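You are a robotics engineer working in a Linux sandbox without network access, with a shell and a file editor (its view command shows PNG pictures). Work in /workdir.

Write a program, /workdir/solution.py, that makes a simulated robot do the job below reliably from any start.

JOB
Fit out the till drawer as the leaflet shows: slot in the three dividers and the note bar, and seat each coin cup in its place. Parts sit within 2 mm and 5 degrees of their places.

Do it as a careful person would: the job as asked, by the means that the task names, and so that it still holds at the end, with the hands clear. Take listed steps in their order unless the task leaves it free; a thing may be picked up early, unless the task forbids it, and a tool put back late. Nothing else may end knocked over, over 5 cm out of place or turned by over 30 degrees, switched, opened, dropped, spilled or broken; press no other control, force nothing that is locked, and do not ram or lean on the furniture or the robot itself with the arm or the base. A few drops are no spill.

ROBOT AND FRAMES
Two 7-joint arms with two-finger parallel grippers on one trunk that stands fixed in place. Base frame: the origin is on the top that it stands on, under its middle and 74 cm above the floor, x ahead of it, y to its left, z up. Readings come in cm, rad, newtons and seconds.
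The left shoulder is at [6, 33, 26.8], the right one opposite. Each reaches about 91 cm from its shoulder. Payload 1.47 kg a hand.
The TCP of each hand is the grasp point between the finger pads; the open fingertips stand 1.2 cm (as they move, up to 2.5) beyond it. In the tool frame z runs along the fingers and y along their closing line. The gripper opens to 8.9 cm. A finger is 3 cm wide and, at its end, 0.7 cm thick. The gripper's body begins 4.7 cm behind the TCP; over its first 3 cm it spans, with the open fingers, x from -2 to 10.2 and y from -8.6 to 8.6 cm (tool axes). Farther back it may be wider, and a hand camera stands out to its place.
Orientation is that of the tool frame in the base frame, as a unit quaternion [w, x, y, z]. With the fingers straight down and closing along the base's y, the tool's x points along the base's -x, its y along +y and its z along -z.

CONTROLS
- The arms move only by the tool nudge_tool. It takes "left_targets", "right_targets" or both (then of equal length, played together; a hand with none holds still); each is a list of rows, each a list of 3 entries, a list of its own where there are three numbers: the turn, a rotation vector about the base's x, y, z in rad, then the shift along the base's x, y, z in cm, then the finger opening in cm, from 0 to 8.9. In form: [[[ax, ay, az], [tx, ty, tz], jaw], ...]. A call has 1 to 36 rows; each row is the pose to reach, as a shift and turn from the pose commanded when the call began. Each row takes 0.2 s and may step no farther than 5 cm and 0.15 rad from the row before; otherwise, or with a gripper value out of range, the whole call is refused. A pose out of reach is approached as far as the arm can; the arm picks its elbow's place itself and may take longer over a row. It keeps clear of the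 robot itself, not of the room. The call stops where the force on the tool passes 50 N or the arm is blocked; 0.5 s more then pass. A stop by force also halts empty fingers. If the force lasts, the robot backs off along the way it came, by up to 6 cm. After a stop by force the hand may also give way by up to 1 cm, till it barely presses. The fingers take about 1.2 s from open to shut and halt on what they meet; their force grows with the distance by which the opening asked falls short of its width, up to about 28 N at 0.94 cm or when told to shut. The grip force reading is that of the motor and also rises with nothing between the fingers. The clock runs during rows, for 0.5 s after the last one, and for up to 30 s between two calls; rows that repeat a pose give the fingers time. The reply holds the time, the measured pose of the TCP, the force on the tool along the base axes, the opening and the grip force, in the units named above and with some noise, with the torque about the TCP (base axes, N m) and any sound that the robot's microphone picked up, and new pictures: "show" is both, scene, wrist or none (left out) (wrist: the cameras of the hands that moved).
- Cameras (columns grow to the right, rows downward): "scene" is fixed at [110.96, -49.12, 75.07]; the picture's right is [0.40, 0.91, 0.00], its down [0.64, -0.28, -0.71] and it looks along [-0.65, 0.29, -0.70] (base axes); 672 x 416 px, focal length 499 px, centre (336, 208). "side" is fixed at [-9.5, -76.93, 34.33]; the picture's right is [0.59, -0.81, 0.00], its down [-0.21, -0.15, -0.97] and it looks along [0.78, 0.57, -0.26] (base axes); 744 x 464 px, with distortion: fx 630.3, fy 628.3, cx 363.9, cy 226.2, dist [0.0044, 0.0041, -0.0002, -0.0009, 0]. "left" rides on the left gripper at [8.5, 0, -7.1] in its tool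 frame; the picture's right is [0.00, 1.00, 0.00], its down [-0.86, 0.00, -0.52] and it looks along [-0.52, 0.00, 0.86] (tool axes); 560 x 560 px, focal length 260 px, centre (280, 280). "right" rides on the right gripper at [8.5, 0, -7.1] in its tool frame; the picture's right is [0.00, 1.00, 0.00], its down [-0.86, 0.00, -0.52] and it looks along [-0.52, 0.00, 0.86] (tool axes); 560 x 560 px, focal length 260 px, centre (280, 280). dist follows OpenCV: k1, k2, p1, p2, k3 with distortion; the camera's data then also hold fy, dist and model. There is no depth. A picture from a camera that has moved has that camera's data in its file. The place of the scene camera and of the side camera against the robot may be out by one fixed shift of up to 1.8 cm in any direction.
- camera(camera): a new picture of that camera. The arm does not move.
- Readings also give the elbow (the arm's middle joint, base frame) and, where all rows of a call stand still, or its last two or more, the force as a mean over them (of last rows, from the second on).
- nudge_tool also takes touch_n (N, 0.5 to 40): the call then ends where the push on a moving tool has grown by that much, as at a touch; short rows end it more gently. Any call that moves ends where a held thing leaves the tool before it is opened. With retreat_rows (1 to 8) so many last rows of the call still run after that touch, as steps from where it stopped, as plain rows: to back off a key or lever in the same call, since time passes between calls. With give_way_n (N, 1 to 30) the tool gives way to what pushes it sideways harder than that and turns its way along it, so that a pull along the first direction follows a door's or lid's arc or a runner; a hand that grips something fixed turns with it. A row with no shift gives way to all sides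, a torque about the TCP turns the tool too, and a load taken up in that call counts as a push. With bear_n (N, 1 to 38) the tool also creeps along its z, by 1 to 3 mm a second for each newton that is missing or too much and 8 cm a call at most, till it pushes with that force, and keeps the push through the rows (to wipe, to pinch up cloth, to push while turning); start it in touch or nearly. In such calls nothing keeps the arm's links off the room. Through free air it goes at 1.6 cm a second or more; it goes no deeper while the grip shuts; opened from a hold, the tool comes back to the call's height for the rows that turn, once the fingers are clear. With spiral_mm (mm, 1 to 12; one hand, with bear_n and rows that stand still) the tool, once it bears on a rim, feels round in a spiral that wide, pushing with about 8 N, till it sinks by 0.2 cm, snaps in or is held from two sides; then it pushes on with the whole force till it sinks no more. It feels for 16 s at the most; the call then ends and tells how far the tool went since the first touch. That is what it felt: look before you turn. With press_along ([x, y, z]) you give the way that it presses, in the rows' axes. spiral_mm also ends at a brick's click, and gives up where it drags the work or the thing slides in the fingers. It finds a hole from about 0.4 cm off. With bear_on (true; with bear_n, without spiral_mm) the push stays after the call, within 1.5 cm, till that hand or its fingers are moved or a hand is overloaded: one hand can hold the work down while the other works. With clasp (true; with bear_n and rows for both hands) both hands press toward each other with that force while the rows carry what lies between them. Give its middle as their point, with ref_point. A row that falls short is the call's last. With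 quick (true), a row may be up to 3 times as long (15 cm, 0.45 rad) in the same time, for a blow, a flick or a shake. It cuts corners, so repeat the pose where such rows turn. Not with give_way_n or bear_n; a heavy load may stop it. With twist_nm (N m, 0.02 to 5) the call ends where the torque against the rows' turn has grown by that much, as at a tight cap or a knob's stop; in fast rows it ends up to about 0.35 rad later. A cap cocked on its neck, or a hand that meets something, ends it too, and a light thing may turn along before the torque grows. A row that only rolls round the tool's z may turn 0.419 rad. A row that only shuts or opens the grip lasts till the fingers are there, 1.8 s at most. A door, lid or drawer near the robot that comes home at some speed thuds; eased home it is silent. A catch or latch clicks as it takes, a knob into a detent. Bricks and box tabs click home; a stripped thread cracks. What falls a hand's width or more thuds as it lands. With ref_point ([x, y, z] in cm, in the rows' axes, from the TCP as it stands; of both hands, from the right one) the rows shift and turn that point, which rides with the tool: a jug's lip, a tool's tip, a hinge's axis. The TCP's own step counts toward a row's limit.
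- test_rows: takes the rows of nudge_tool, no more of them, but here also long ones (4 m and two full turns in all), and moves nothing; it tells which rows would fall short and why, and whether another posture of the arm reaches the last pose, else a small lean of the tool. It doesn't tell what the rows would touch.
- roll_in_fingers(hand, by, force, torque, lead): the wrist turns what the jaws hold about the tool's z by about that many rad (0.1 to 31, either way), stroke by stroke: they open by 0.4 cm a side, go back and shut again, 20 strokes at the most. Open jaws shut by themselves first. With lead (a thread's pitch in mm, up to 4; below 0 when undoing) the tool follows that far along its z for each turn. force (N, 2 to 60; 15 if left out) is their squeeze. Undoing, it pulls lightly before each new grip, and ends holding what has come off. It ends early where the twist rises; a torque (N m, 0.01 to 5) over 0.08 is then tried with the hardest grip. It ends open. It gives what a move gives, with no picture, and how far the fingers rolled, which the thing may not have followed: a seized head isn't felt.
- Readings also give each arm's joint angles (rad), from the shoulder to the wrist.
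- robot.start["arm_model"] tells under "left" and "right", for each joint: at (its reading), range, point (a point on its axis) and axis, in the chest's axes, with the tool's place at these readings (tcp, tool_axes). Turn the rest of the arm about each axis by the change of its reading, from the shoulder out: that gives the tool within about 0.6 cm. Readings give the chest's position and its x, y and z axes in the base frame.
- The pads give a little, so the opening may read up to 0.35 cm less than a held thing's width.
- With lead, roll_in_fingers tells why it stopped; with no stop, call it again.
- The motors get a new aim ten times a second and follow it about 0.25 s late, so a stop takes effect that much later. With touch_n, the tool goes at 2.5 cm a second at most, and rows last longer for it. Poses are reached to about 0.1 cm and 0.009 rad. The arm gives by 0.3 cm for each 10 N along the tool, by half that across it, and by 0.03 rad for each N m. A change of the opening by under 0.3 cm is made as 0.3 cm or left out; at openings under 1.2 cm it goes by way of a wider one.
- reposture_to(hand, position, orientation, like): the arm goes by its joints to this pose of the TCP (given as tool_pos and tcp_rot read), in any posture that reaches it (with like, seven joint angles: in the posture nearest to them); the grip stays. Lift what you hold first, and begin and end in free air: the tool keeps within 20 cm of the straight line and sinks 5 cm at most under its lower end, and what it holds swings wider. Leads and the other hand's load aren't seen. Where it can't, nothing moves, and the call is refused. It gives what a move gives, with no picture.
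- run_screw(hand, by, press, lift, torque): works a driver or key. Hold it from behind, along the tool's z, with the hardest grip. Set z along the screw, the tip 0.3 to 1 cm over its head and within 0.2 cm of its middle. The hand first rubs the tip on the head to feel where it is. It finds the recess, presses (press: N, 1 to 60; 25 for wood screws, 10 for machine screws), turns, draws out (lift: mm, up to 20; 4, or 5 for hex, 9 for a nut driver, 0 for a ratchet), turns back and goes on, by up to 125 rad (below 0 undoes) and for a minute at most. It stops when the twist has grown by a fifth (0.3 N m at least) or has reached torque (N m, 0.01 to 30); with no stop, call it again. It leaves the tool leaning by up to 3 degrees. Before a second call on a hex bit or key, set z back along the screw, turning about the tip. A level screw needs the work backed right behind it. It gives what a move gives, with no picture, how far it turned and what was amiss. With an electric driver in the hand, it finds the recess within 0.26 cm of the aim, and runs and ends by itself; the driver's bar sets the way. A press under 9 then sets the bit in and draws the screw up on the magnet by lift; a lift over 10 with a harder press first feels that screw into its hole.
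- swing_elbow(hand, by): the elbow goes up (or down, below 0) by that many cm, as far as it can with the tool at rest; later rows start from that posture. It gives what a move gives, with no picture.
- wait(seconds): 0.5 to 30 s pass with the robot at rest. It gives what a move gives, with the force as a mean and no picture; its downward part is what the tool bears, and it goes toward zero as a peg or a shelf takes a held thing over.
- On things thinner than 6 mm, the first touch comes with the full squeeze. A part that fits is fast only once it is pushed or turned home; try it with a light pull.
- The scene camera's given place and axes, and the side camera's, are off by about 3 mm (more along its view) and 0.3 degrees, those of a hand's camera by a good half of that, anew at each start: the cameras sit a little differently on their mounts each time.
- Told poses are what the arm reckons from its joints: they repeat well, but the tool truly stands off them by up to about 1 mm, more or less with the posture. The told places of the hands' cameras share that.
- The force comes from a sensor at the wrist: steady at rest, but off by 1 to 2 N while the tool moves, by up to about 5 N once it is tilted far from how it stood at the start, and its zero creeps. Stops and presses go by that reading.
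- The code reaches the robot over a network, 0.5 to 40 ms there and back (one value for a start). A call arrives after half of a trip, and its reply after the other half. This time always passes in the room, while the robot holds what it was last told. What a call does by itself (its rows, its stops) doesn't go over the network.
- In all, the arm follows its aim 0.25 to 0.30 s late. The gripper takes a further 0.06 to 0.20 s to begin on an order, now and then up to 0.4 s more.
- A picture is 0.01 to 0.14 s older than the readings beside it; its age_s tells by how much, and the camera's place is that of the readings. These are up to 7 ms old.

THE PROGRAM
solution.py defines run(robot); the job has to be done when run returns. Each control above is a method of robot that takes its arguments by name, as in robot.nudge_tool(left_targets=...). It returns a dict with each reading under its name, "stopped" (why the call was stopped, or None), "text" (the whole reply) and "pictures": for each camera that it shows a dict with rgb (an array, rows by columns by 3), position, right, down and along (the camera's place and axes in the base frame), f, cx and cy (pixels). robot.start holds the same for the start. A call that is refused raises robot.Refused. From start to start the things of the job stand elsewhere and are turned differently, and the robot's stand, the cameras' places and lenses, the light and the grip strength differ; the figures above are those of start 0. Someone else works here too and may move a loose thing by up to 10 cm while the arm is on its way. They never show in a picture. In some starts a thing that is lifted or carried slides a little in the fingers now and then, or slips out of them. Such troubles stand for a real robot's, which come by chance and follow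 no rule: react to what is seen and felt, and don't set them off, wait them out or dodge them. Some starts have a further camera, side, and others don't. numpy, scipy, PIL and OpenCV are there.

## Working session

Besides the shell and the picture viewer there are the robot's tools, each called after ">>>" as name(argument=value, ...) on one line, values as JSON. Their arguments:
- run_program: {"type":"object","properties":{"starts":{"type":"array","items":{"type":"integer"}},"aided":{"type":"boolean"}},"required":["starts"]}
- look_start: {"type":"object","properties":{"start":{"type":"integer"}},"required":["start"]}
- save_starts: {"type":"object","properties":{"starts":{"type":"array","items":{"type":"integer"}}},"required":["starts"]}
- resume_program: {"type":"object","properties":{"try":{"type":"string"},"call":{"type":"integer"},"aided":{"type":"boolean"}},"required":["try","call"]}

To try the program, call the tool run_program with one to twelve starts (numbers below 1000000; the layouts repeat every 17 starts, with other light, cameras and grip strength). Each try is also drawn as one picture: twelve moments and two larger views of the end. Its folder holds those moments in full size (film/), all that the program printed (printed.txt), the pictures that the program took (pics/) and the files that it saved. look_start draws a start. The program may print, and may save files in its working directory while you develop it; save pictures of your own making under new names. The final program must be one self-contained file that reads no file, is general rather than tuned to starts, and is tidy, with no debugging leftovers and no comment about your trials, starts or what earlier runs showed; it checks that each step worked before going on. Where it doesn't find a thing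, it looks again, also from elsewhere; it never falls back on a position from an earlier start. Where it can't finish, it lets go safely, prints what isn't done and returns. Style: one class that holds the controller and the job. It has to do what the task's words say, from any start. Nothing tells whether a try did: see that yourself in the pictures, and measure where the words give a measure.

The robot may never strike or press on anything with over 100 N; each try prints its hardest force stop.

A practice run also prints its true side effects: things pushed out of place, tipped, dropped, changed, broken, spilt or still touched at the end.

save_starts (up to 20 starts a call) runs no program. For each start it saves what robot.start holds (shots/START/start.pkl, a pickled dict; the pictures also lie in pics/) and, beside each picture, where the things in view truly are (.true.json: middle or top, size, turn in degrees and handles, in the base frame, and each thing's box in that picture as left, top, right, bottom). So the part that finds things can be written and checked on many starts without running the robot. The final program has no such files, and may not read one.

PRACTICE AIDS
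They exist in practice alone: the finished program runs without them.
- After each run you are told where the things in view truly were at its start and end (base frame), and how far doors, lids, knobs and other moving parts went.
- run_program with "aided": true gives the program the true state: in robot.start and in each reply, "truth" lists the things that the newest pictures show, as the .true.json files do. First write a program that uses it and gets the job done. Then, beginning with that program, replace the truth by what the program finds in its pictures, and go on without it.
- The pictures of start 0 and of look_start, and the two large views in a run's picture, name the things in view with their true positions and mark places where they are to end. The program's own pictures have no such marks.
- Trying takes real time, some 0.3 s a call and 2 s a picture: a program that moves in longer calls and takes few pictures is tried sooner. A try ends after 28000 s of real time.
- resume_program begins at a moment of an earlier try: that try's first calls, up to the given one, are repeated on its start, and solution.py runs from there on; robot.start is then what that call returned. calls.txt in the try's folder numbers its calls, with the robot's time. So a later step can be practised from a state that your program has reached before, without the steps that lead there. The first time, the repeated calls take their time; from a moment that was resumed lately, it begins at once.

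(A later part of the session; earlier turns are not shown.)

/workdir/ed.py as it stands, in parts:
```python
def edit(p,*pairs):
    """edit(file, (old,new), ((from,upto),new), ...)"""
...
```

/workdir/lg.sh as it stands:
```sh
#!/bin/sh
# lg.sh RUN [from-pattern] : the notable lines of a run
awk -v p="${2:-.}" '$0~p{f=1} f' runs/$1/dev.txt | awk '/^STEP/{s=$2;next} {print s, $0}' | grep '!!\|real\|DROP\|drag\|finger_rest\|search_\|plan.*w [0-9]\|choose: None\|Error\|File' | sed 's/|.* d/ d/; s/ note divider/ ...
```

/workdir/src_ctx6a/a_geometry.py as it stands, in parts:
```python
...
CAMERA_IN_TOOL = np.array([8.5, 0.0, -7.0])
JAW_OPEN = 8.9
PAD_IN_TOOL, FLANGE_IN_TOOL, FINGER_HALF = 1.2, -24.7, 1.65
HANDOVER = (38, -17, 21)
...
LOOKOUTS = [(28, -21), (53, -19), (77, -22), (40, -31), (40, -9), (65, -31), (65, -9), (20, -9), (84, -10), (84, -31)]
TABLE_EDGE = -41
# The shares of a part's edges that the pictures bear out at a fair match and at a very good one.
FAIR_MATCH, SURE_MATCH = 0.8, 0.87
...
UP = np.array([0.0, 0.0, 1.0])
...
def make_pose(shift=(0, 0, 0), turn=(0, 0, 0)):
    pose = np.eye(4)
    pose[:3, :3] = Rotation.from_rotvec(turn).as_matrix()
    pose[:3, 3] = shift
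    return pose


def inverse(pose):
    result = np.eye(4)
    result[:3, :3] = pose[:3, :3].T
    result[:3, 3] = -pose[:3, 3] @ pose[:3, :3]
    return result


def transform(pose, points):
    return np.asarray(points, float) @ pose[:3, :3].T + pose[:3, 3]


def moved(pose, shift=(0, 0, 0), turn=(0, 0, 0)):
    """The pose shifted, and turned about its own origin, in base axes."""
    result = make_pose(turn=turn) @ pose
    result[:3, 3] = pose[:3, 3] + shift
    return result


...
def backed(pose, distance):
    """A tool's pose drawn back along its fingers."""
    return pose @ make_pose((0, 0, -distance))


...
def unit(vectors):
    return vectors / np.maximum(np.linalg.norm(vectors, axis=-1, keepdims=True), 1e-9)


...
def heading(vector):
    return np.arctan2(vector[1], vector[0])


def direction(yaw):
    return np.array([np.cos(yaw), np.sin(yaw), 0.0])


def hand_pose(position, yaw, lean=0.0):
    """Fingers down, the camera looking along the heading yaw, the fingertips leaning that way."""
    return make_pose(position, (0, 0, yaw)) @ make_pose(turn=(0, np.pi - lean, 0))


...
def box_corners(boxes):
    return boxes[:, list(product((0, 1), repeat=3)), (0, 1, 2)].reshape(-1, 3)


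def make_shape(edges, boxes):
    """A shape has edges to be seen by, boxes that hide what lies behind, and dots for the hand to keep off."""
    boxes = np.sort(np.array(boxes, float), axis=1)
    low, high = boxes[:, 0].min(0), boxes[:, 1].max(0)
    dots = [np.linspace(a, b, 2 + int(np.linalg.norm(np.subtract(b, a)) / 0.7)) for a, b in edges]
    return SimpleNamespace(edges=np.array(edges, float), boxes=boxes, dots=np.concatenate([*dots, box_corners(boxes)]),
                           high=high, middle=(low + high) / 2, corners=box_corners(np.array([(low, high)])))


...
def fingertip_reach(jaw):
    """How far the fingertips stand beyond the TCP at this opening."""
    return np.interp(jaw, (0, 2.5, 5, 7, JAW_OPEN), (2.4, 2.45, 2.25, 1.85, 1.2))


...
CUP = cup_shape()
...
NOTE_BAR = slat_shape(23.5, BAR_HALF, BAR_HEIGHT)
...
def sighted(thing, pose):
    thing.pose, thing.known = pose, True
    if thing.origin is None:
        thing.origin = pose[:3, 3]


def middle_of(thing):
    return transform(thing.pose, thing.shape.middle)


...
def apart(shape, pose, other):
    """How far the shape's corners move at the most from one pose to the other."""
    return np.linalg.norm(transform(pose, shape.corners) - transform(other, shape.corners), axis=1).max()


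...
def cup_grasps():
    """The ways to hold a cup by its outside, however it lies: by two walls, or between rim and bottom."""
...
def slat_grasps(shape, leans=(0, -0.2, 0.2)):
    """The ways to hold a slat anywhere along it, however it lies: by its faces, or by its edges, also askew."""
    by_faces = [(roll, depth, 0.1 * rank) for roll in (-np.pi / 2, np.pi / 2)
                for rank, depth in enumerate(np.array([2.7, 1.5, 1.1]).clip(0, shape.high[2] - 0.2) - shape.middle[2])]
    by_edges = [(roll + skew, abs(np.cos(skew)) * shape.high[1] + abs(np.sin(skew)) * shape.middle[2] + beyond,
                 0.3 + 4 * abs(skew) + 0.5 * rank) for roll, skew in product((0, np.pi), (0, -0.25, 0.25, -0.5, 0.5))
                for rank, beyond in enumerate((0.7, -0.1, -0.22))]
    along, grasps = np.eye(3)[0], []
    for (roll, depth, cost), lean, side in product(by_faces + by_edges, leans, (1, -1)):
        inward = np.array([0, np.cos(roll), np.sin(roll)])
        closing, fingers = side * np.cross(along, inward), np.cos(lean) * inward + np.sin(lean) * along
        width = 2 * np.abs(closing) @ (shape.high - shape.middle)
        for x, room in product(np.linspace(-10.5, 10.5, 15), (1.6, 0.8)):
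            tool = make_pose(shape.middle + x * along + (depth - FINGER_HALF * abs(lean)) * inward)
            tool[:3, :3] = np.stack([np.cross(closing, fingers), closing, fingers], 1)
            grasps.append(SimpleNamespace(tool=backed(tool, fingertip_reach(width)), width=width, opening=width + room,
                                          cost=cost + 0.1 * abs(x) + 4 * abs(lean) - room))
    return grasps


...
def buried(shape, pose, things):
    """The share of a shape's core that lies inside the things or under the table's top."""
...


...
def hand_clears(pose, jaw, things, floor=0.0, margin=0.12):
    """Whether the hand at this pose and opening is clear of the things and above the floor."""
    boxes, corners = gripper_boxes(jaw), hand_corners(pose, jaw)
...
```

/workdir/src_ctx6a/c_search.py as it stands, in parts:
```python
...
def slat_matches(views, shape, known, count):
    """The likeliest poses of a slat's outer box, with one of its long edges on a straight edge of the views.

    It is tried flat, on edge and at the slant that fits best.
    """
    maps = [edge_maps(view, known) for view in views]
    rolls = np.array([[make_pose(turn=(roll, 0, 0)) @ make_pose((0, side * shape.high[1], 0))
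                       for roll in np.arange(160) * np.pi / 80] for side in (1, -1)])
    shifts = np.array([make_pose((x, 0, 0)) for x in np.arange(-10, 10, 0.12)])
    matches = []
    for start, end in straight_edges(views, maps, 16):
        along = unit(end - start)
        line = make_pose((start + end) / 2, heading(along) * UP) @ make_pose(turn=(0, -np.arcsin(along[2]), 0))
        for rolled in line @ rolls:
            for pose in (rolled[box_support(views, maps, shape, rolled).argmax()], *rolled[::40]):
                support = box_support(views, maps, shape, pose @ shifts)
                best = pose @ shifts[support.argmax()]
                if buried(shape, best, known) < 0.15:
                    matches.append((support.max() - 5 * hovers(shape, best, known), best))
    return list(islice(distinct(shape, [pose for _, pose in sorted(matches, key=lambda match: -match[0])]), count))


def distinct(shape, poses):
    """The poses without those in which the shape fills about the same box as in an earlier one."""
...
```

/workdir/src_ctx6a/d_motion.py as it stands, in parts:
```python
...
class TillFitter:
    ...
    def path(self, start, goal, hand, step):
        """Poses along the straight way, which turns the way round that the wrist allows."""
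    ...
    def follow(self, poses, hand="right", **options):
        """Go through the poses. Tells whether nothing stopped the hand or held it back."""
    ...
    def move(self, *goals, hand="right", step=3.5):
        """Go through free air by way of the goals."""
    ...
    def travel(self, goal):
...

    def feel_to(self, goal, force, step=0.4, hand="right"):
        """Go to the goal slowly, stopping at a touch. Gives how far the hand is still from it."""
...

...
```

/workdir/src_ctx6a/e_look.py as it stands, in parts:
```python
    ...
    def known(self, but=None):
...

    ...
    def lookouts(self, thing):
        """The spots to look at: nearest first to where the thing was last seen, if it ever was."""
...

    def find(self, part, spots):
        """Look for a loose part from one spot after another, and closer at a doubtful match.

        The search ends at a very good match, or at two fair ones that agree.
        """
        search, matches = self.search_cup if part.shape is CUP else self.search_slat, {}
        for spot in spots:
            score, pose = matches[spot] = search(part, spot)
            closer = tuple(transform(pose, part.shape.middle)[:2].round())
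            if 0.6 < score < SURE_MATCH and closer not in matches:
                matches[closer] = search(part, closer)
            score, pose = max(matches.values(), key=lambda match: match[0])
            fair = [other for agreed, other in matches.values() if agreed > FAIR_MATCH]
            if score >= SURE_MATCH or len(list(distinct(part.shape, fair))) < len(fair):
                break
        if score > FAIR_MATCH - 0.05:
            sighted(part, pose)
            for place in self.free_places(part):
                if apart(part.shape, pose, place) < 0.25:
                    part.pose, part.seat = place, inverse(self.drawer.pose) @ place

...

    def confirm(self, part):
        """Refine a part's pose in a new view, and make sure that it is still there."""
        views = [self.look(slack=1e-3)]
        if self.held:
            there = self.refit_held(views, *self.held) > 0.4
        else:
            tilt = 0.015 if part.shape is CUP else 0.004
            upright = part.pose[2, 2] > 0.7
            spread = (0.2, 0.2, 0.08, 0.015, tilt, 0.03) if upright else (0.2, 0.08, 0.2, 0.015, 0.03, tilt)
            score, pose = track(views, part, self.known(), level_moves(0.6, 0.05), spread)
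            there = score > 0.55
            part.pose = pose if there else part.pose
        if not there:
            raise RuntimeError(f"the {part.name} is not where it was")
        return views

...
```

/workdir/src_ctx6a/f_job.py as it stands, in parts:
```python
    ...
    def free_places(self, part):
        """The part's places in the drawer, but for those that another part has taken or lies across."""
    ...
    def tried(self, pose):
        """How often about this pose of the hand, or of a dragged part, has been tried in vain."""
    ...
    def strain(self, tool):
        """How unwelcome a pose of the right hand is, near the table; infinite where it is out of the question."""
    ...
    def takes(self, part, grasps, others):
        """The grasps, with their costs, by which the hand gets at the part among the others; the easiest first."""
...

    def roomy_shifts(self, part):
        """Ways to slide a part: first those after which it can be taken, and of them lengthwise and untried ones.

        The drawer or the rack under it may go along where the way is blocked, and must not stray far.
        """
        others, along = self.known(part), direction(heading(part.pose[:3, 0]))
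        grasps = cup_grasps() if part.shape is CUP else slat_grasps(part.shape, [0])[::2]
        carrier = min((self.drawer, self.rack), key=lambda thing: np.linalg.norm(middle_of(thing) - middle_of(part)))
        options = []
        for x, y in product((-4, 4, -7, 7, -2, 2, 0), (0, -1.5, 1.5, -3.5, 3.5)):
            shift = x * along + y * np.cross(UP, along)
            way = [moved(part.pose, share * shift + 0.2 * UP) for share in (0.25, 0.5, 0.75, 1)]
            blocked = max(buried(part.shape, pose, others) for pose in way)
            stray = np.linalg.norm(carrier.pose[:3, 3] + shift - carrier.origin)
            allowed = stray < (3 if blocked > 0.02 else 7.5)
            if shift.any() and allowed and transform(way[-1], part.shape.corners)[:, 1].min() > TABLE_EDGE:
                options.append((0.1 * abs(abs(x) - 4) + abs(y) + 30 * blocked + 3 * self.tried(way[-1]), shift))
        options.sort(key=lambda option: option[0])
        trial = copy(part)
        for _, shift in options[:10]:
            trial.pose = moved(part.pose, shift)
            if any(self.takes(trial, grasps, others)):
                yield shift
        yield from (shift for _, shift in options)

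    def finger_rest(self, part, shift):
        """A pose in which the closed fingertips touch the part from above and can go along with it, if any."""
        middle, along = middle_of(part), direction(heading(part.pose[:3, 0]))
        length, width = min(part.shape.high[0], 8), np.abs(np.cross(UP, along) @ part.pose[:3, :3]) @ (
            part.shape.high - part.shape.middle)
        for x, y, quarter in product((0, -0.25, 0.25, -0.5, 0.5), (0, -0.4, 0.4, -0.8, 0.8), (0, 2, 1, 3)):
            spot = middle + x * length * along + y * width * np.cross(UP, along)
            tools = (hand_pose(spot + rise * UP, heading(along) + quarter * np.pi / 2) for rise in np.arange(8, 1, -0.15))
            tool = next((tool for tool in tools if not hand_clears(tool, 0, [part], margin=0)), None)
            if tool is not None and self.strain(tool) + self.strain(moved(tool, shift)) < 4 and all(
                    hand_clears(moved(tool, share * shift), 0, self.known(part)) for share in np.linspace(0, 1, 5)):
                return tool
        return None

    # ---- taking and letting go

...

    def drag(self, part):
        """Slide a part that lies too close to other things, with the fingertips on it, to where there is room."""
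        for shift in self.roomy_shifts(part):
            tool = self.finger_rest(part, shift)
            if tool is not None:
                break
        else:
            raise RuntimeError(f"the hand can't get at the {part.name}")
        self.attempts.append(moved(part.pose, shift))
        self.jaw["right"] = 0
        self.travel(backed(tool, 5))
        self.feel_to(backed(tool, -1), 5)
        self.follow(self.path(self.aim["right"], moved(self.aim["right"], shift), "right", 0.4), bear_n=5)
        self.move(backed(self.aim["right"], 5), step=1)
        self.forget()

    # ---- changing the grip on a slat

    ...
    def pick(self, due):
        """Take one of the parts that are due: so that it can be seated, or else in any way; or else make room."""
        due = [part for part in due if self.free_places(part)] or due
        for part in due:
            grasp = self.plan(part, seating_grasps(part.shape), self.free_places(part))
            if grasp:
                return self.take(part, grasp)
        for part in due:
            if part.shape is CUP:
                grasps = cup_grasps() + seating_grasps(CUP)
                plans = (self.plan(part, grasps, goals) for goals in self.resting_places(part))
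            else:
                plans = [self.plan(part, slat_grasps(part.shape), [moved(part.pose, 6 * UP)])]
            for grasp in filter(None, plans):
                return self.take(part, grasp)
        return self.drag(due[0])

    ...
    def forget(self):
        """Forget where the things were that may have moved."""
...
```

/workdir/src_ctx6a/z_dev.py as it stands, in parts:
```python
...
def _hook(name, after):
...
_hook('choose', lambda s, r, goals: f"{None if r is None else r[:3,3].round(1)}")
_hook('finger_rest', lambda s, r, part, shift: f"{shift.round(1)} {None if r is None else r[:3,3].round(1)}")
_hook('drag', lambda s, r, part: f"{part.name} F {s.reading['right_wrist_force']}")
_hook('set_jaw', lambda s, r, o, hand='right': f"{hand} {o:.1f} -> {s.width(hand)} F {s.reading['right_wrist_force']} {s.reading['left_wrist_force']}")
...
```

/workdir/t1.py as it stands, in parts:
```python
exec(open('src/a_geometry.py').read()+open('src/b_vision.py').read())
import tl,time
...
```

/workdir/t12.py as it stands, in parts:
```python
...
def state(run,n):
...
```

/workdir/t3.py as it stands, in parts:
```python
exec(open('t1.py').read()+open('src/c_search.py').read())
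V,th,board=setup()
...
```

```bash
cd /workdir; ./lg.sh 029_start2 | head -70
```

```text
18 [33] plan: coin divider tool [0.2 0.  4.2] z [-0.2   0.   -0.98] w 0.6/2.4
47 [69] plan: first note tool [-0.   0.   4.2] z [ 0.  0. -1.] w 0.6/2.4
55 DROP first note at row 2 of 22
55 [84] !! nudge: the first note slipped out of the fingers  d9
68 [108] search_slat: second note (28, -21) 0.55 [ 33.64 -22.78   4.4 ] [-67.5   2.2 -86.2] d10
68 [120] search_slat: second note (20, -9) 0.94 [ 34.1  -22.97   3.43] [-51.2   0.1 -86.8] d11
68 [120] search_slat: note bar (28, -21) 0.95 [ 36.24 -22.8    3.38] [ 0.   0.  93.1] d12
68 [132] plan: first note tool [0.5 0.  4.4] z [-0.38  0.   -0.92] w 0.6/2.4
108 [170] finger_rest: [ 0.2 -4.   0. ] [ 34.1 -23.    6.8]
108 [183] drag: second note F [-0.1, -0.1, -0.1]
120 [204] search_slat: second note (28, -21) 0.65 [ 33.56 -24.15   3.18] [-69.1  -0.2 -86.3] d19
120 [216] search_slat: second note (34, -24) 0.92 [ 33.59 -24.71   2.61] [-75.4  -0.  -86.3] d20
120 [216] search_slat: note bar (28, -21) 0.88 [ 36.65 -22.8    3.45] [ 0.6  0.  93.8] d21
120 [216] finger_rest: [ 0.3 -4.   0. ] [ 33.6 -24.7   5.5]
120 [241] drag: second note F [-0.2, 0.2, 0.0]
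140 [262] search_slat: second note (28, -21) 0.83 [ 33.87 -25.28   2.76] [-81.   -1.7 -86.2] d22
140 [275] search_slat: second note (34, -25) 0.92 [ 33.88 -25.29   2.74] [-75.    0.5 -85.9] d23
140 [275] search_slat: note bar (28, -21) 0.88 [ 36.93 -23.26   3.49] [ 0.  -0.3 93.9] d24
140 [275] finger_rest: [ 0.1 -2.   0. ] [ 33.9 -25.3   5.6]
140 [299] drag: second note F [0.1, -0.1, 0.0]
160 [320] search_slat: second note (28, -21) 0.96 [ 34.02 -25.48   2.59] [-75.7   0.  -85.9] d25
160 [336] search_slat: note bar (40, -31) 0.93 [ 36.99 -23.44   3.45] [ -0.5  -0.1 -86.2] d26
160 [336] finger_rest: [-0.5  7.  -0. ] [ 34.  -25.5   5.5]
160 [358] drag: second note F [0.2, -0.1, 0.1]
182 [380] search_slat: second note (28, -21) 0.55 [ 35.96 -22.68   5.85] [171.1  -0.5  94. ] d27
182 [393] search_slat: second note (40, -31) 0.74 [ 33.99 -22.38   2.46] [-72.4  -0.2 -86. ] d28
182 [406] search_slat: second note (34, -22) 0.93 [ 34.02 -22.4    2.42] [-72.4  -0.1 -86. ] d29
182 [406] search_slat: note bar (40, -31) 0.97 [ 37.16 -22.96   3.51] [ -0.7  -0.4 -86.1] d30
182 [406] finger_rest: [-0.5  7.  -0. ] [ 34.  -22.4   5.3]
182 [428] drag: second note F [0.1, -0.1, 0.1]
207 [450] search_slat: second note (28, -21) 0.94 [ 34.26 -21.77   2.45] [-71.4   0.  -86. ] d31
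207 [466] search_slat: note bar (40, -31) 0.97 [ 37.38 -22.35   3.51] [ 0.5  0.3 93.9] d32
207 [466] finger_rest: [-2.   6.9  0. ] [ 34.3 -21.8   5.4]
207 [489] drag: second note F [0.0, 0.3, -0.1]
229 [511] search_slat: second note (28, -21) 0.94 [ 34.38 -21.35   2.44] [-71.9   0.  -86. ] d33
229 [525] search_slat: note bar (40, -31) 0.98 [ 37.5  -21.91   3.53] [ -0.4  -0.4 -86.1] d34
229 [525] finger_rest: [-0.3  4.  -0. ] [ 34.4 -21.3   5.3]
229 [544] drag: second note F [0.0, 0.5, 0.1]
249 [566] search_slat: second note (28, -21) 0.94 [ 34.56 -20.91   2.43] [-72.3   0.  -85.9] d35
249 [581] search_slat: note bar (40, -31) 0.97 [ 37.67 -21.48   3.5 ] [ 0.4  0.2 93.9] d36
249 [581] finger_rest: [-1.8  3.9  0. ] [ 34.6 -20.9   5.3]
249 [602] drag: second note F [-0.1, 0.4, 0.1]
271 [623] search_slat: second note (28, -21) 0.94 [ 34.58 -20.81   2.44] [-72.4  -0.  -85.9] d37
271 [623] search_slat: note bar (28, -21) 0.94 [ 37.73 -21.37   3.5 ] [ -0.4  -0.1 -86.1] d38
271 [623] finger_rest: [-0.3  4.  -0. ] [ 34.6 -20.8   5.3]
271 [644] drag: second note F [0.2, 0.7, 0.4]
284 [666] search_slat: second note (28, -21) 0.96 [ 34.78 -20.31   2.42] [-71.9   0.1 -85.8] d39
284 [666] search_slat: note bar (28, -21) 0.94 [ 37.92 -20.81   3.52] [  0.3  -0.5 -86.1] d40
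284 [666] finger_rest: [ 0.5 -7.   0. ] [ 34.8 -20.3   5.3]
284 [688] drag: second note F [0.3, 0.6, 0.3]
299 [712] search_slat: second note (28, -21) 0.54 [ 35.15 -19.97   2.4 ] [-71.6  -0.  -86.1] d41
299 [726] search_slat: second note (40, -31) 0.76 [ 35.24 -22.24   2.66] [-72.2  -0.5 -85.9] d42
299 [740] search_slat: second note (35, -22) 0.87 [ 35.26 -22.3    2.76] [-72.1   0.2 -86.1] d43
299 [753] search_slat: second note (40, -9) 0.56 [ 38.85 -19.41   5.52] [-143.1    1.5   94.4] d44
299 [767] search_slat: second note (53, -19) 0.55 [ 40.61 -21.59   2.93] [133.3  -0.8  93.1] d45
299 [782] search_slat: second note (20, -9) 0.71 [ 35.02 -22.34   3.03] [-59.3  -3.7 -87.9] d46
299 [800] search_slat: second note (65, -31) 0.48 [ 34.86 -20.2    2.44] [-70.7   0.  -86.2] d47
299 [815] search_slat: second note (65, -9) 0.53 [63.73  6.01  1.84] [-115.8    1.3 -177.4] d48
299 [830] search_slat: second note (77, -22) 0.42 [ 70.53 -21.22   1.  ] [96.7 -0.2 92.2] d49
299 [845] search_slat: second note (84, -10) 0.66 [67.07  6.06  2.22] [-38.4  -1.2   2.1] d50
299 [860] search_slat: second note (67, 6) 0.48 [64.29  4.61  2.36] [-180.    -0.5 -177. ] d51
299 [880] search_slat: second note (84, -31) 0.48 [ 74.98 -20.74   0.75] [-80.9   0.3  92.2] d52
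299 [880] search_slat: note bar (28, -21) 0.91 [ 38.29 -21.33   3.54] [  1.5  -0.6 -86.2] d53
299 [880] finger_rest: [-0.3  4.  -0. ] [ 35.3 -22.3   5.7]
299 [908] drag: second note F [0.2, 0.7, 0.0]
381 [930] search_slat: second note (28, -21) 0.59 [ 35.15 -20.57   2.91] [-68.4  -2.3 -86.3] d54
381 [943] search_slat: second note (40, -31) 0.75 [ 35.18 -20.54   2.44] [-72.2   0.1 -85.9] d55
381 [956] search_slat: second note (35, -21) 0.93 [ 35.2  -20.55   2.45] [-72.4  -0.3 -85.8] d56
381 [956] search_slat: note bar (40, -31) 0.94 [ 38.31 -21.12   3.5 ] [ 0.1  0.2 94. ] d57
381 [956] finger_rest: [ 0.5 -7.   0. ] [ 35.2 -20.5   5.3]
```

View /workdir/runs/029_start2/film.png

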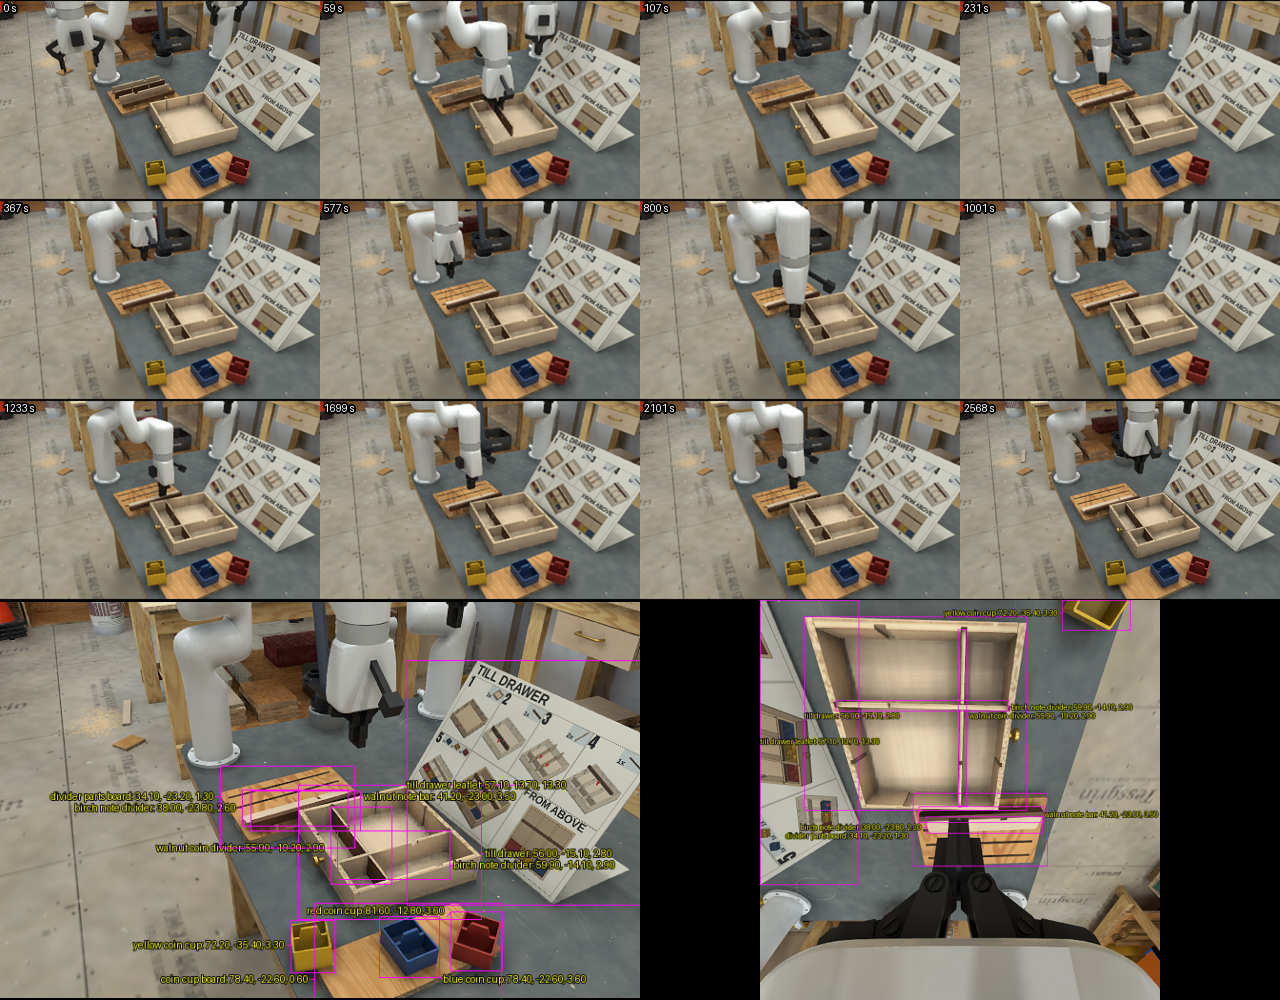

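```bash
cd /workdir && ./lg.sh 029_start13 | head -64; echo; ./lg.sh 029_start16 | head -12; echo; ./lg.sh 029_start11 'red cup slipped' | head
```

```text
17 [32] plan: coin divider tool [0.2 0.  4.2] z [-0.2   0.   -0.98] w 0.6/2.4
25 DROP coin divider at row 5 of 19
25 [51] !! nudge: the coin divider slipped out of the fingers  d3
38 [76] search_slat: coin divider (40, -31) 0.92 [ 33.42 -20.78   3.41] [-53.5   0.3 -94.6] d4
38 [81] search_slat: note bar (28, -21) 0.58 [ 43.42 -53.44   4.29] [ 28.4  17.7 -32.6] d5
38 [81] finger_rest: [0.2 2.  0. ] [ 33.4 -20.8   6.6]
38 [95] drag: coin divider F [0.1, -0.5, -0.5]
56 [115] search_slat: coin divider (28, -21) 0.34 [ 33.66 -23.11   3.4 ] [70.5 -2.6 88.5] d6
56 [128] search_slat: coin divider (40, -31) 0.53 [ 33.14 -19.7    3.25] [-83.2  -6.1 -89.2] d7
56 [141] search_slat: coin divider (40, -9) 0.59 [ 34.73 -19.32   2.36] [ 79.7   0.3 -92.4] d8
56 [155] search_slat: coin divider (20, -9) 0.65 [ 33.23 -19.34   2.98] [54.8 -0.  87.7] d9
56 [173] search_slat: coin divider (33, -19) 0.69 [ 33.31 -19.28   2.69] [-76.4   0.  -92.5] d10
56 [186] search_slat: coin divider (53, -19) 0.63 [ 38.26 -22.79   2.45] [137.2  -4.8  83.2] d11
56 [198] search_slat: coin divider (38, -23) 0.63 [ 33.22 -19.28   2.7 ] [-106.6    0.1   88. ] d12
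56 [214] search_slat: coin divider (65, -31) 0.61 [ 33.69 -20.82   3.45] [-52.6   0.3 -94. ] d13
56 [228] search_slat: coin divider (34, -21) 0.65 [ 33.05 -19.31   2.97] [89.5  3.3 88.2] d14
56 [244] search_slat: coin divider (65, -9) 0.59 [ 74.76 -18.59   0.73] [-93.1  -1.4 -95.4] d15
56 [258] search_slat: coin divider (77, -22) 0.53 [ 74.62 -18.95   0.78] [-95.6   0.1 -95.5] d16
56 [273] search_slat: coin divider (84, -31) 0.35 [ 70.25 -18.7    1.86] [102.6   3.1  85.2] d17
56 [288] search_slat: coin divider (84, -10) 0.51 [ 74.59 -18.93   0.61] [89.8 -1.  84.2] d18
56 [288] !! survey: the coin divider is nowhere to be seen  d19
147 [316] search_slat: coin divider (28, -21) 0.39 [ 35.1  -22.02   6.12] [ 10.9  -1.7 -92.6] d20
147 [329] search_slat: coin divider (40, -31) 0.54 [ 33.08 -19.32   3.45] [90.7 -0.3 87.6] d21
147 [342] search_slat: coin divider (40, -9) 0.56 [ 34.82 -19.35   2.88] [ 78.9   0.2 -92.3] d22
147 [356] search_slat: coin divider (20, -9) 0.56 [ -5.81 -14.18   2.57] [-49.3   3.9  94.8] d23
147 [375] search_slat: coin divider (53, -19) 0.50 [ 38.38 -21.05   2.54] [-137.7   -4.5  -87.8] d24
147 [388] search_slat: coin divider (65, -31) 0.59 [ 33.71 -20.69   3.48] [-52.7   0.3 -94. ] d25
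147 [401] search_slat: coin divider (65, -9) 0.55 [ 74.66 -18.96   1.04] [88.5 -0.1 84.5] d26
147 [416] search_slat: coin divider (77, -22) 0.51 [ 74.63 -19.05   1.  ] [-89.3   0.3 -95.6] d27
147 [430] search_slat: coin divider (84, -31) 0.38 [ 70.29 -19.32   2.24] [-103.2   -1.   -95.3] d28
147 [445] search_slat: coin divider (84, -10) 0.32 [ 70.26 -17.5    1.32] [95.3  5.5 84.9] d29
147 [445] !! survey: the coin divider is nowhere to be seen  d30
216 [475] search_slat: coin divider (28, -21) 0.68 [ 33.25 -19.28   3.05] [-74.2   3.  -91.5] d31
216 [488] search_slat: coin divider (33, -19) 0.58 [ 33.05 -19.3    3.32] [90.3  0.5 88. ] d32
216 [501] search_slat: coin divider (40, -31) 0.58 [ 33.04 -19.39   3.27] [-87.5  -1.9 -91.3] d33
216 [514] search_slat: coin divider (40, -9) 0.52 [ 34.88 -19.34   3.03] [ 83.1  -1.9 -91.9] d34
216 [528] search_slat: coin divider (20, -9) 0.78 [ 33.35 -19.26   2.72] [-59.9   0.1 -92.3] d35
216 [544] search_slat: coin divider (53, -19) 0.57 [ 38.22 -22.59   2.44] [136.7  -2.9  85.1] d36
216 [557] search_slat: coin divider (65, -31) 0.62 [ 33.7  -20.76   3.46] [-52.8   0.3 -94. ] d37
216 [571] search_slat: coin divider (34, -21) 0.65 [ 33.15 -19.29   3.06] [83.7 -1.  87.6] d38
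216 [589] search_slat: coin divider (65, -9) 0.56 [ 74.65 -19.     1.46] [89.   1.1 84.3] d39
216 [603] search_slat: coin divider (77, -22) 0.54 [ 74.64 -18.81   0.86] [93.   1.6 84.8] d40
216 [617] search_slat: coin divider (84, -31) 0.38 [ 70.18 -18.41   1.58] [-102.5   -0.4  -95.5] d41
216 [632] search_slat: coin divider (84, -10) 0.30 [ 70.48 -15.3    1.21] [-85.2   5.6  85.1] d42
216 [632] search_slat: note bar (28, -21) 0.80 [ 36.39 -22.35   3.52] [  0.   -0.3 -92.4] d43
216 [651] search_slat: note bar (36, -22) 0.93 [ 36.34 -22.34   3.55] [ -0.8  -0.4 -92.2] d44
216 [651] plan: coin divider tool [-11.   -1.3   3. ] z [ 0.2   0.86 -0.47] w 4.2/5.8
216 [668] !! confirm: the coin divider is not where it was  d46
314 [696] search_slat: coin divider (28, -21) 0.78 [ 33.38 -19.28   2.94] [-67.2   0.1 -92.2] d47
314 [708] search_slat: coin divider (33, -19) 0.65 [ 33.51 -19.31   2.63] [61.6 -1.3 87.8] d48
314 [721] search_slat: coin divider (40, -9) 0.72 [ 33.49 -19.31   2.63] [-62.3   0.3 -92.4] d49
314 [735] search_slat: coin divider (40, -31) 0.64 [ 33.56 -19.35   2.67] [-61.9   0.2 -92.2] d50
314 [748] search_slat: coin divider (34, -19) 0.65 [ 33.56 -19.31   2.64] [-59.5   0.1 -92. ] d51
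314 [762] search_slat: coin divider (20, -9) 0.85 [ 33.38 -19.3    2.7 ] [-65.3   0.2 -92. ] d52
314 [781] search_slat: coin divider (53, -19) 0.55 [ 38.41 -22.28   2.63] [132.8  -2.1  85.4] d53
314 [794] search_slat: coin divider (65, -9) 0.55 [ 74.65 -18.98   1.04] [88.7 -0.9 84.4] d54
314 [808] search_slat: coin divider (65, -31) 0.50 [ 74.16 -23.92   0.85] [-89.2   0.7 -95.6] d55
314 [822] search_slat: coin divider (77, -22) 0.50 [ 74.64 -18.66   1.01] [-95.9  -2.2 -95.1] d56
314 [837] search_slat: coin divider (84, -10) 0.50 [ 74.67 -18.95   1.01] [-104.2   -0.6  -95.4] d57
314 [852] search_slat: coin divider (84, -31) 0.38 [ 69.83 -20.53   1.04] [ 77.7  -0.3 -95.4] d58
314 [852] search_slat: note bar (28, -21) 0.79 [ 36.4  -22.3    3.54] [  0.3  -0.3 -92.5] d59
314 [872] search_slat: note bar (36, -22) 0.93 [ 36.32 -22.37   3.47] [ -0.7   0.  -92.3] d60
314 [872] finger_rest: [0.1 4.  0. ] [ 33.4 -19.3   5.7]
314 [887] drag: coin divider F [-0.1, -0.4, -0.7]

16 [33] plan: coin divider tool [0.2 0.  4.2] z [-0.2   0.   -0.98] w 0.6/2.4
24 DROP coin divider at row 4 of 20
24 [52] !! nudge: the coin divider slipped out of the fingers  d3
37 [76] search_slat: coin divider (28, -21) 0.91 [ 31.74 -21.27   3.87] [-29.7  -0.1  90.4] d4
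37 [76] search_slat: second note (28, -21) 0.74 [-5.49 13.03  7.94] [-155.5   17.3  141. ] d5
37 [86] !! move: the right hand did not get to [-5.6 11.9 19. ]  d6
54 [112] search_slat: coin divider (28, -21) 0.91 [ 31.74 -21.26   3.87] [ 29.8   0.1 -89.6] d7
54 [112] search_slat: second note (28, -21) 0.40 [ 28.02 -38.88   2.08] [144.8  -0.3   0. ] d8
54 [112] finger_rest: [-0.  4. -0.] [ 31.7 -21.3   8.1]
54 [129] drag: coin divider F [-0.3, 0.0, 0.4]
67 [151] search_slat: coin divider (28, -21) 0.90 [ 31.98 -18.55   3.84] [ 35.3   0.2 -89.6] d9
67 [151] search_slat: second note (28, -21) 0.56 [ 30.9  -21.67   2.88] [ -2.6  -0.2 -89.5] d10

 [374] !! nudge: the red cup slipped out of the fingers  d46
259 [387] search_cup: red cup (28, -21) 0.93 [ 26.07 -14.97   4.05] [ 0.4 -0.5 28. ]
259 [396] search_cup: blue cup (77, -22) 0.98 [ 76.39 -19.96   3.58] [ 0.3 -0.6 92.9] d47
259 [400] plan: red cup tool [-0.   0.   3.9] z [ 0.  0. -1.] w 0.5/1.9
277 [426] !! measure_held: the red cup can't be made out in the fingers  d54
308 [459] search_cup: blue cup (77, -22) 0.97 [ 76.39 -19.97   3.6 ] [ 0.3 -0.5 92.9]
308 [468] plan: blue cup tool [0.  0.2 3.1] z [ 0.   -0.2  -0.98] w 5.4/7.2
324 [486] choose: None
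331 [512] search_cup: blue cup (28, -21) 0.95 [ 27.28 -14.74   4.14] [-0.1  0.1 45.3]
331 [512] plan: blue cup tool [-0.   0.   3.9] z [ 0.  0. -1.] w 0.5/1.9
```

```bash
cd /workdir && cat dd.py; cat t12.py; python dd.py 029_start13 0.9 10 52 >/dev/null; python -c "
import cv2;print(cv2.imread('/workdir/v/b.jpg').shape)"
```

```text
# dd.py run n [n..]: overlay of dumped views
import sys; exec(open('t4.py').read())
def loaddump(run,n):
    tag,vs,th=pickle.load(open(f'runs/{run}/d{int(n):03d}.pkl','rb'))
    for v in vs: v.rgb=cv2.imdecode(v.rgb,1).astype(np.float32)
    parts={p.name:p for p in make_parts()+[make_part('drawer',DRAWER),make_part('rack',RACK)]}
    for name,pose,g,k in th: p=parts[name]; p.pose,p.ground,p.known=pose,g,k
    return tag,vs,parts
if __name__=='__main__':
    ims=[]; sc=float(sys.argv[2])
    for n in sys.argv[3:]:
        tag,vs,parts=loaddump(sys.argv[1],n); kn=[p for p in parts.values() if p.known or p.name==tag]
        ims+=[cv2.resize(draw(v,kn)[:860],None,fx=sc/2,fy=sc/2,interpolation=cv2.INTER_AREA) for v in vs]
    c=min(len(ims),int(1700/ims[0].shape[1]))
    while len(ims)%c: ims.append(ims[0]*0)
    cv2.imwrite('v/b.jpg',np.vstack([np.hstack(ims[i:i+c]) for i in range(0,len(ims),c)]),[1,92])
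# offline: load a saved STEP state: f=state(run,n)
exec(open('t4.py').read()); _src=''.join(open(f).read() for f in sorted(glob.glob('src/[a-y]_*.py'))); exec(_src)
def state(run,n):
    st,things,held,_=pickle.load(open(f'runs/{run}/s{n}.pkl','rb'))
    f=TillFitter(NS(start={**st['reading'],'arm_model':{h:{'point':[[6,y,0]]} for h,y in (('left',33),('right',-33))}}))
    vars(f).update(st); f.reachable=lambda *a,**k:True
    for t,d in zip((f.drawer,f.rack,*f.parts),things): vars(t).update(d)
    f.held={h:NS(**{**o,'part':f.parts[o['part']]}) for h,o in held.items()}
    return f
(774, 1512, 3)
```

View /workdir/v/b.jpg

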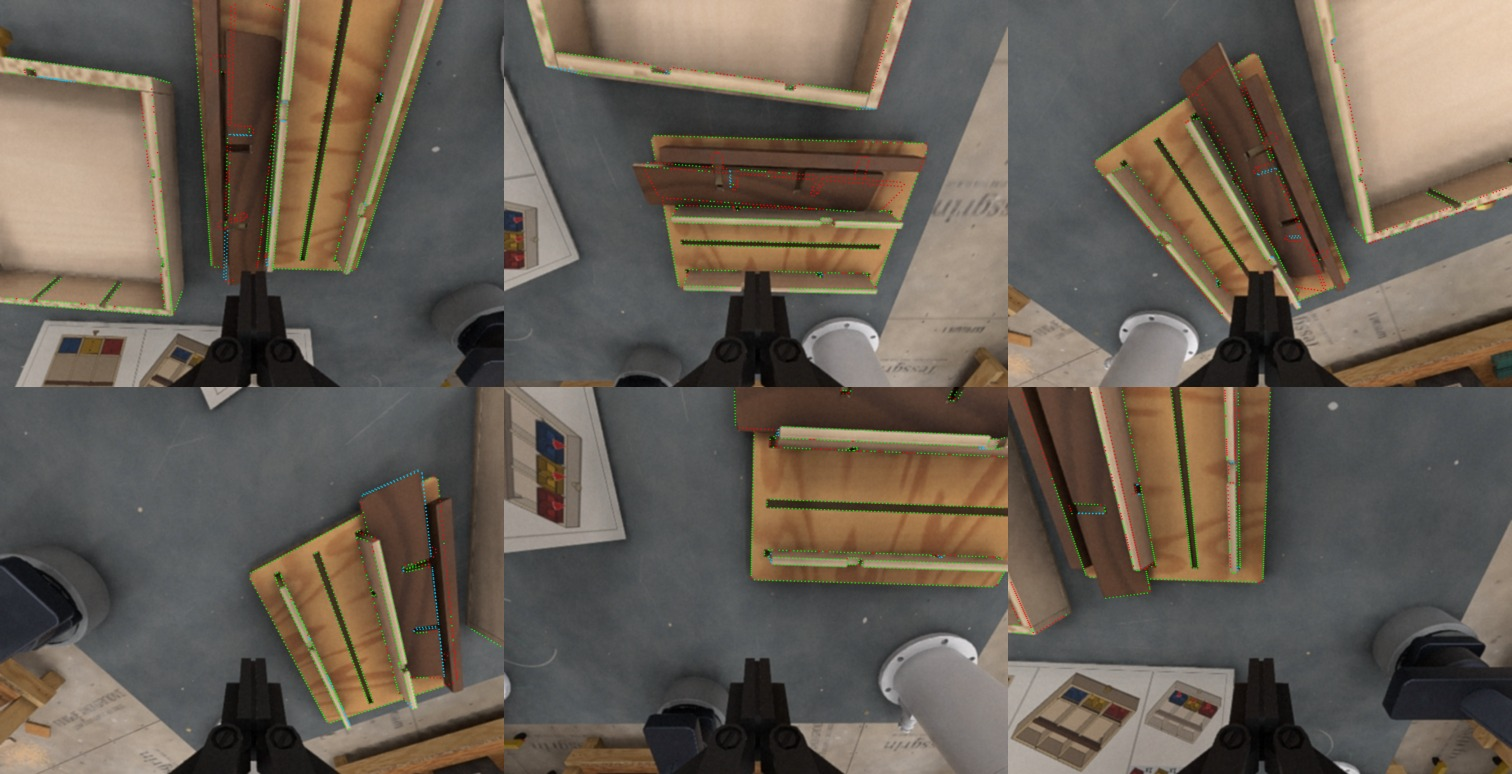

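```bash
cd /workdir && python - <<'E'
from ed import edit
edit('a_geometry.py',("TABLE_EDGE = -41\n","# The corners of the part of the table on which a thing may come to lie.\nWORK_AREA = np.array([(10, -44), (95, 10)])\n"),
("def middle_of(thing):",'''def in_work_area(points, margin=0.0):
    return np.all((points[..., :2] > WORK_AREA[0] + margin) & (points[..., :2] < WORK_AREA[1] - margin))


def middle_of(thing):'''))
edit('c_search.py',("                if buried(shape, best, known) < 0.15:\n","                if in_work_area(best[:3, 3]) and buried(shape, best, known) < 0.15:\n"))
edit('e_look.py',(("    def find(self, part, spots):","    def confirm(self"),'''    def find(self, part, spots, least):
        """Look for a loose part from one spot after another, and closer at a doubtful match.

        The search ends at a very good match, or at two fair ones that agree. The best must be as good as least.
        """
        search, matches = self.search_cup if part.shape is CUP else self.search_slat, {}
        for spot in spots:
            score, pose = matches[spot] = search(part, spot)
            closer = tuple(transform(pose, part.shape.middle)[:2].clip(np.min(LOOKOUTS, 0), np.max(LOOKOUTS, 0)).round())
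            if 0.6 < score < SURE_MATCH and closer not in matches:
                matches[closer] = search(part, closer)
            score, pose = max(matches.values(), key=lambda match: match[0])
            fair = [other for agreed, other in matches.values() if agreed > FAIR_MATCH]
            if score >= SURE_MATCH or len(list(distinct(part.shape, fair))) < len(fair):
                break
        if score > least:
            sighted(part, pose)
            for place in self.free_places(part):
                if apart(part.shape, pose, place) < 0.25:
                    part.pose, part.seat = place, inverse(self.drawer.pose) @ place

    def survey(self, due):
        """Find the parts that are due, and look once for the other slats. A hidden one is taken to lie where it did.

        The bar comes first, since a fallen divider may lean on it or lie under it.
        """
        slats = [part for part in self.parts if part.shape is not CUP and part.shape is not due[0].shape]
        for part in sorted(self.parts, key=lambda part: part.shape is not NOTE_BAR):
            if not part.known and part.shape is due[0].shape:
                self.find(part, self.lookouts(part), FAIR_MATCH - 0.07)
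            elif not part.known and part.shape is not CUP:
                self.find(part, self.lookouts(part)[:1], FAIR_MATCH)
        if not any(part.known for part in due):
            raise RuntimeError(f"the {due[0].name} is nowhere to be seen")
        for part in slats:
            part.known = part.origin is not None

'''))
edit('f_job.py',(("    def roomy_shifts(self, part):","    # ---- taking and letting go"),'''    def roomy_shifts(self, part):
        """Ways to slide a part: first those after which it can be taken, and of them lengthwise and untried ones.

        The drawer or the rack under it may go along where the way is blocked, and must not stray far.
        """
        others, along = self.known(part), direction(heading(part.pose[:3, 0]))
        grasps = cup_grasps() if part.shape is CUP else slat_grasps(part.shape, [0])[::2]
        options = []
        for x, y in (*product((-5, 5, -7, 7, -2.5, 2.5), [0]), *product([0], (-1.5, 1.5, -3.5, 3.5))):
            shift = x * along + y * np.cross(UP, along)
            way = [moved(part.pose, share * shift + 0.2 * UP) for share in (0.25, 0.5, 0.75, 1)]
            blocked = max(buried(part.shape, pose, others) for pose in way)
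            if self.stray(part, shift) < (3 if blocked > 0.02 else 9) and in_work_area(way[-1][:3, 3], 5):
                options.append((0.1 * abs(abs(x) - 5) + abs(y) + 30 * blocked + 3 * self.tried(way[-1]), shift))
        options.sort(key=lambda option: option[0])
        trial = copy(part)
        for _, shift in options:
            trial.pose = moved(part.pose, shift)
            if any(self.takes(trial, grasps, others)):
                yield shift
        yield from (shift for _, shift in options)

    def stray(self, part, shift):
        """How far the drawer or the rack, whichever is nearer to the part, would be from its origin after the shift."""
        carrier = min((self.drawer, self.rack), key=lambda thing: np.linalg.norm(middle_of(thing) - middle_of(part)))
        return np.linalg.norm(carrier.pose[:3, 3] + shift - carrier.origin)

    def sweeps(self, part, tool, shift):
        """Whether the closed hand can go from this pose by the shift, touching nothing but the part."""
        return self.strain(tool) + self.strain(moved(tool, shift)) < 4 and all(
            hand_clears(moved(tool, share * shift), 0, self.known(part)) for share in np.linspace(0, 1, 6))

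    def finger_behind(self, part, shift):
        """A pose in which the closed fingertips stand a little behind the part and can push it along, if any."""
        ahead, dots = unit(shift), transform(part.pose, part.shape.dots)
        rear = middle_of(part) * (1, 1, 0) + (((dots - middle_of(part)) @ ahead).min() - PUSH_GAP) * ahead
        for aside, quarter in product((0, -0.5, 0.5, -1, 1, -1.7, 1.7), (1, 3, 0, 2)):
            spot = rear + aside * np.cross(UP, ahead) - (0.75 if quarter % 2 else FINGER_HALF) * ahead
            for z in np.arange(max(dots[:, 2].min(), 0) + 0.2, dots[:, 2].max() - 0.25, 0.15):
                tool = hand_pose(spot + (z + fingertip_reach(0)) * UP, heading(ahead) + quarter * np.pi / 2)
                meets = not hand_clears(moved(tool, (PUSH_GAP + 0.6) * ahead + 0.2 * UP), 0, [part], margin=0)
                if meets and hand_clears(tool, 0, [part]) and self.sweeps(part, tool, shift + PUSH_GAP * ahead):
                    return tool
        return None

    def finger_rest(self, part, shift):
        """A pose in which the closed fingertips touch the part from above and can go along with it, if any."""
        middle, along = middle_of(part), direction(heading(part.pose[:3, 0]))
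        across = np.cross(UP, along)
        length, width = min(part.shape.high[0], 8), np.abs(across @ part.pose[:3, :3]) @ part.shape.half
        for x, y, quarter in product((0, -0.25, 0.25, -0.5, 0.5), (0, -0.4, 0.4, -0.8, 0.8), (0, 2, 1, 3)):
            spot, yaw = middle + x * length * along + y * width * across, heading(along) + quarter * np.pi / 2
            tools = (hand_pose(spot + rise * UP, yaw) for rise in np.arange(8, 1, -0.15))
            tool = next((tool for tool in tools if not hand_clears(tool, 0, [part], margin=0)), None)
            if tool is not None and self.sweeps(part, tool, shift):
                return tool
        return None

'''),
(("    def drag(self, part):","    # ---- changing the grip on a slat"),'''    def push(self, tool, shift):
        """Lower the closed fingertips to the pose behind a part, and push that along by the shift."""
        self.travel(backed(tool, 5))
        if self.feel_to(tool, 5) < 0.3:
            self.feel_to(moved(tool, shift + PUSH_GAP * unit(shift)), 5)
            self.move(moved(self.aim["right"], -0.4 * unit(shift)))

    def drag(self, tool, shift):
        """Press the closed fingertips on a part at the pose, and draw that along by the shift."""
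        self.travel(backed(tool, 5))
        self.feel_to(backed(tool, -1), 5)
        self.follow(self.path(self.aim["right"], moved(self.aim["right"], shift), "right", 0.4), bear_n=5)

    def slide(self, part):
        """Slide a part that lies too close to other things to where there is room."""
        ways = [(self.finger_behind, self.push)] + [(self.finger_rest, self.drag)] * bool(self.stray(part, 0) < 2)
        for shift in self.roomy_shifts(part):
            for finger_pose, action in ways:
                tool = finger_pose(part, shift)
                if tool is not None:
                    self.attempts.append(moved(part.pose, shift))
                    self.jaw["right"] = 0
                    action(tool, shift)
                    self.move(backed(self.aim["right"], 5), step=1)
                    return self.forget()
        raise RuntimeError(f"the hand can't get at the {part.name}")

'''),
("return self.drag(due[0])","return self.slide(due[0])"))
edit('a_geometry.py',("JAW_OPEN = 8.9\n","JAW_OPEN, PUSH_GAP = 8.9, 0.7\n"),
("""                           high=high, middle=(low + high) / 2, corners=box_corners(np.array([(low, high)])))""",
"""                           high=high, middle=(low + high) / 2, half=(high - low) / 2,
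                           corners=box_corners(np.array([(low, high)])))"""),
("width = 2 * np.abs(closing) @ (shape.high - shape.middle)","width = 2 * np.abs(closing) @ shape.half"))
edit('z_dev.py',("_hook('finger_rest',","for _n in ('finger_rest', 'finger_behind'): _hook(_n,"),("_hook('drag',","_hook('slide',"))
E
sed -i 's/drag\\|finger_rest/slide\\|finger_/' lg.sh; grep -n TABLE_EDGE src/*.py; ./build.sh
cat > t13.py <<'E'
# offline: slide plans from saved states
exec(open('t12.py').read()); import time
np.set_printoptions(precision=2,suppress=True)
def trial(run,n,name,pos,eul):
    f=state(run,n); p=[q for q in f.parts if name in q.name][0]
    for t in (f.drawer,f.rack,*f.parts):
        if t.origin is None and t.pose[:3,3].any(): t.origin=t.pose[:3,3]
    print(run,n,[(q.name[:6],q.known) for q in f.parts[:4]])
    if pos is not None:
        p.pose=make_pose(pos,Rotation.from_euler('xyz',eul,True).as_rotvec())@make_pose(-p.shape.middle); p.known=True
    f.parts[3].known=True
    t=time.time()
    for i,s in enumerate(islice(f.roomy_shifts(p),4)):
        a=f.finger_behind(p,s); print(s,None if a is None else (a[:3,3],round(f.yaw(a),2)),round(time.time()-t,1))
if __name__=='__main__':
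    trial('029_start2',108,'second',None,None)
    trial('029_start2',207,'second',[34.26,-21.77,2.45],[-71.4,0,-86])
    trial('029_start13',38,'coin',[33.42,-20.78,3.41],[-53.5,0.3,-94.6])
    trial('029_start13',56,'coin',[33.38,-19.3,2.7],[-65.3,0.2,-92])
    trial('029_start16',54,'coin',[31.74,-21.26,3.87],[29.8,0.1,-89.6])
E
python t13.py
```

```text
1829 solution.py
029_start2 108 [('coin d', True), ('first ', True), ('second', True), ('note b', True)]
[-0.28  4.99 -0.  ] (array([ 34.82, -35.86,   6.91]), np.float64(3.2)) 0.3
[ 0.28 -4.99  0.  ] (array([ 33.38, -10.09,   6.91]), np.float64(0.06)) 0.4
[-0.39  6.99 -0.  ] (array([ 34.82, -35.86,   6.91]), np.float64(3.2)) 0.6
[ 0.39 -6.99  0.  ] (array([ 33.38, -10.09,   6.91]), np.float64(0.06)) 0.7
029_start2 207 [('coin d', True), ('first ', True), ('second', False), ('note b', False)]
[-0.35  4.99 -0.  ] (array([ 35.16, -34.64,   5.1 ]), np.float64(3.21)) 0.3
[-0.49  6.98 -0.  ] (array([ 35.16, -34.64,   5.1 ]), np.float64(3.21)) 1.2
[ 0.49 -6.98  0.  ] (array([33.36, -8.9 ,  5.1 ]), np.float64(0.07)) 1.3
[-0.35  4.99 -0.  ] (array([ 35.16, -34.64,   5.1 ]), np.float64(3.21)) 2.0
029_start13 38 [('coin d', False), ('first ', True), ('second', True), ('note b', False)]
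[0.2  2.49 0.  ] (array([ 32.36, -33.95,   6.92]), np.float64(3.06)) 0.4
[-0.56 -6.98  0.  ] (array([34.48, -7.61,  6.92]), np.float64(-0.08)) 0.6
[0.4  4.98 0.  ] (array([ 32.36, -33.95,   6.92]), np.float64(3.06)) 0.9
[0.56 6.98 0.  ] (array([ 32.36, -33.95,   6.92]), np.float64(3.06)) 1.0
029_start13 56 [('coin d', False), ('first ', True), ('second', True), ('note b', False)]
[0.09 2.5  0.  ] (array([ 32.89, -33.4 ,   5.25]), np.float64(1.54)) 0.4
[-0.24 -7.    0.  ] (array([33.87, -5.2 ,  5.25]), np.float64(4.68)) 1.0
[0.09 2.5  0.  ] (array([ 32.89, -33.4 ,   5.25]), np.float64(1.54)) 1.1
[-0.09 -2.5   0.  ] (array([33.84, -6.1 ,  5.25]), np.float64(-0.03)) 1.2
029_start16 54 [('coin d', False), ('first ', True), ('second', False), ('note b', True)]
[-0.03  5.   -0.  ] (array([ 31.83, -34.46,   4.5 ]), np.float64(3.15)) 0.2
[-0.05  7.   -0.  ] (array([ 31.83, -34.46,   4.5 ]), np.float64(3.15)) 0.4
[ 0.05 -7.    0.  ] (array([31.65, -8.06,  4.65]), np.float64(0.01)) 0.5
[-0.02  2.5  -0.  ] (array([ 31.83, -34.46,   4.5 ]), np.float64(3.15)) 0.5
```

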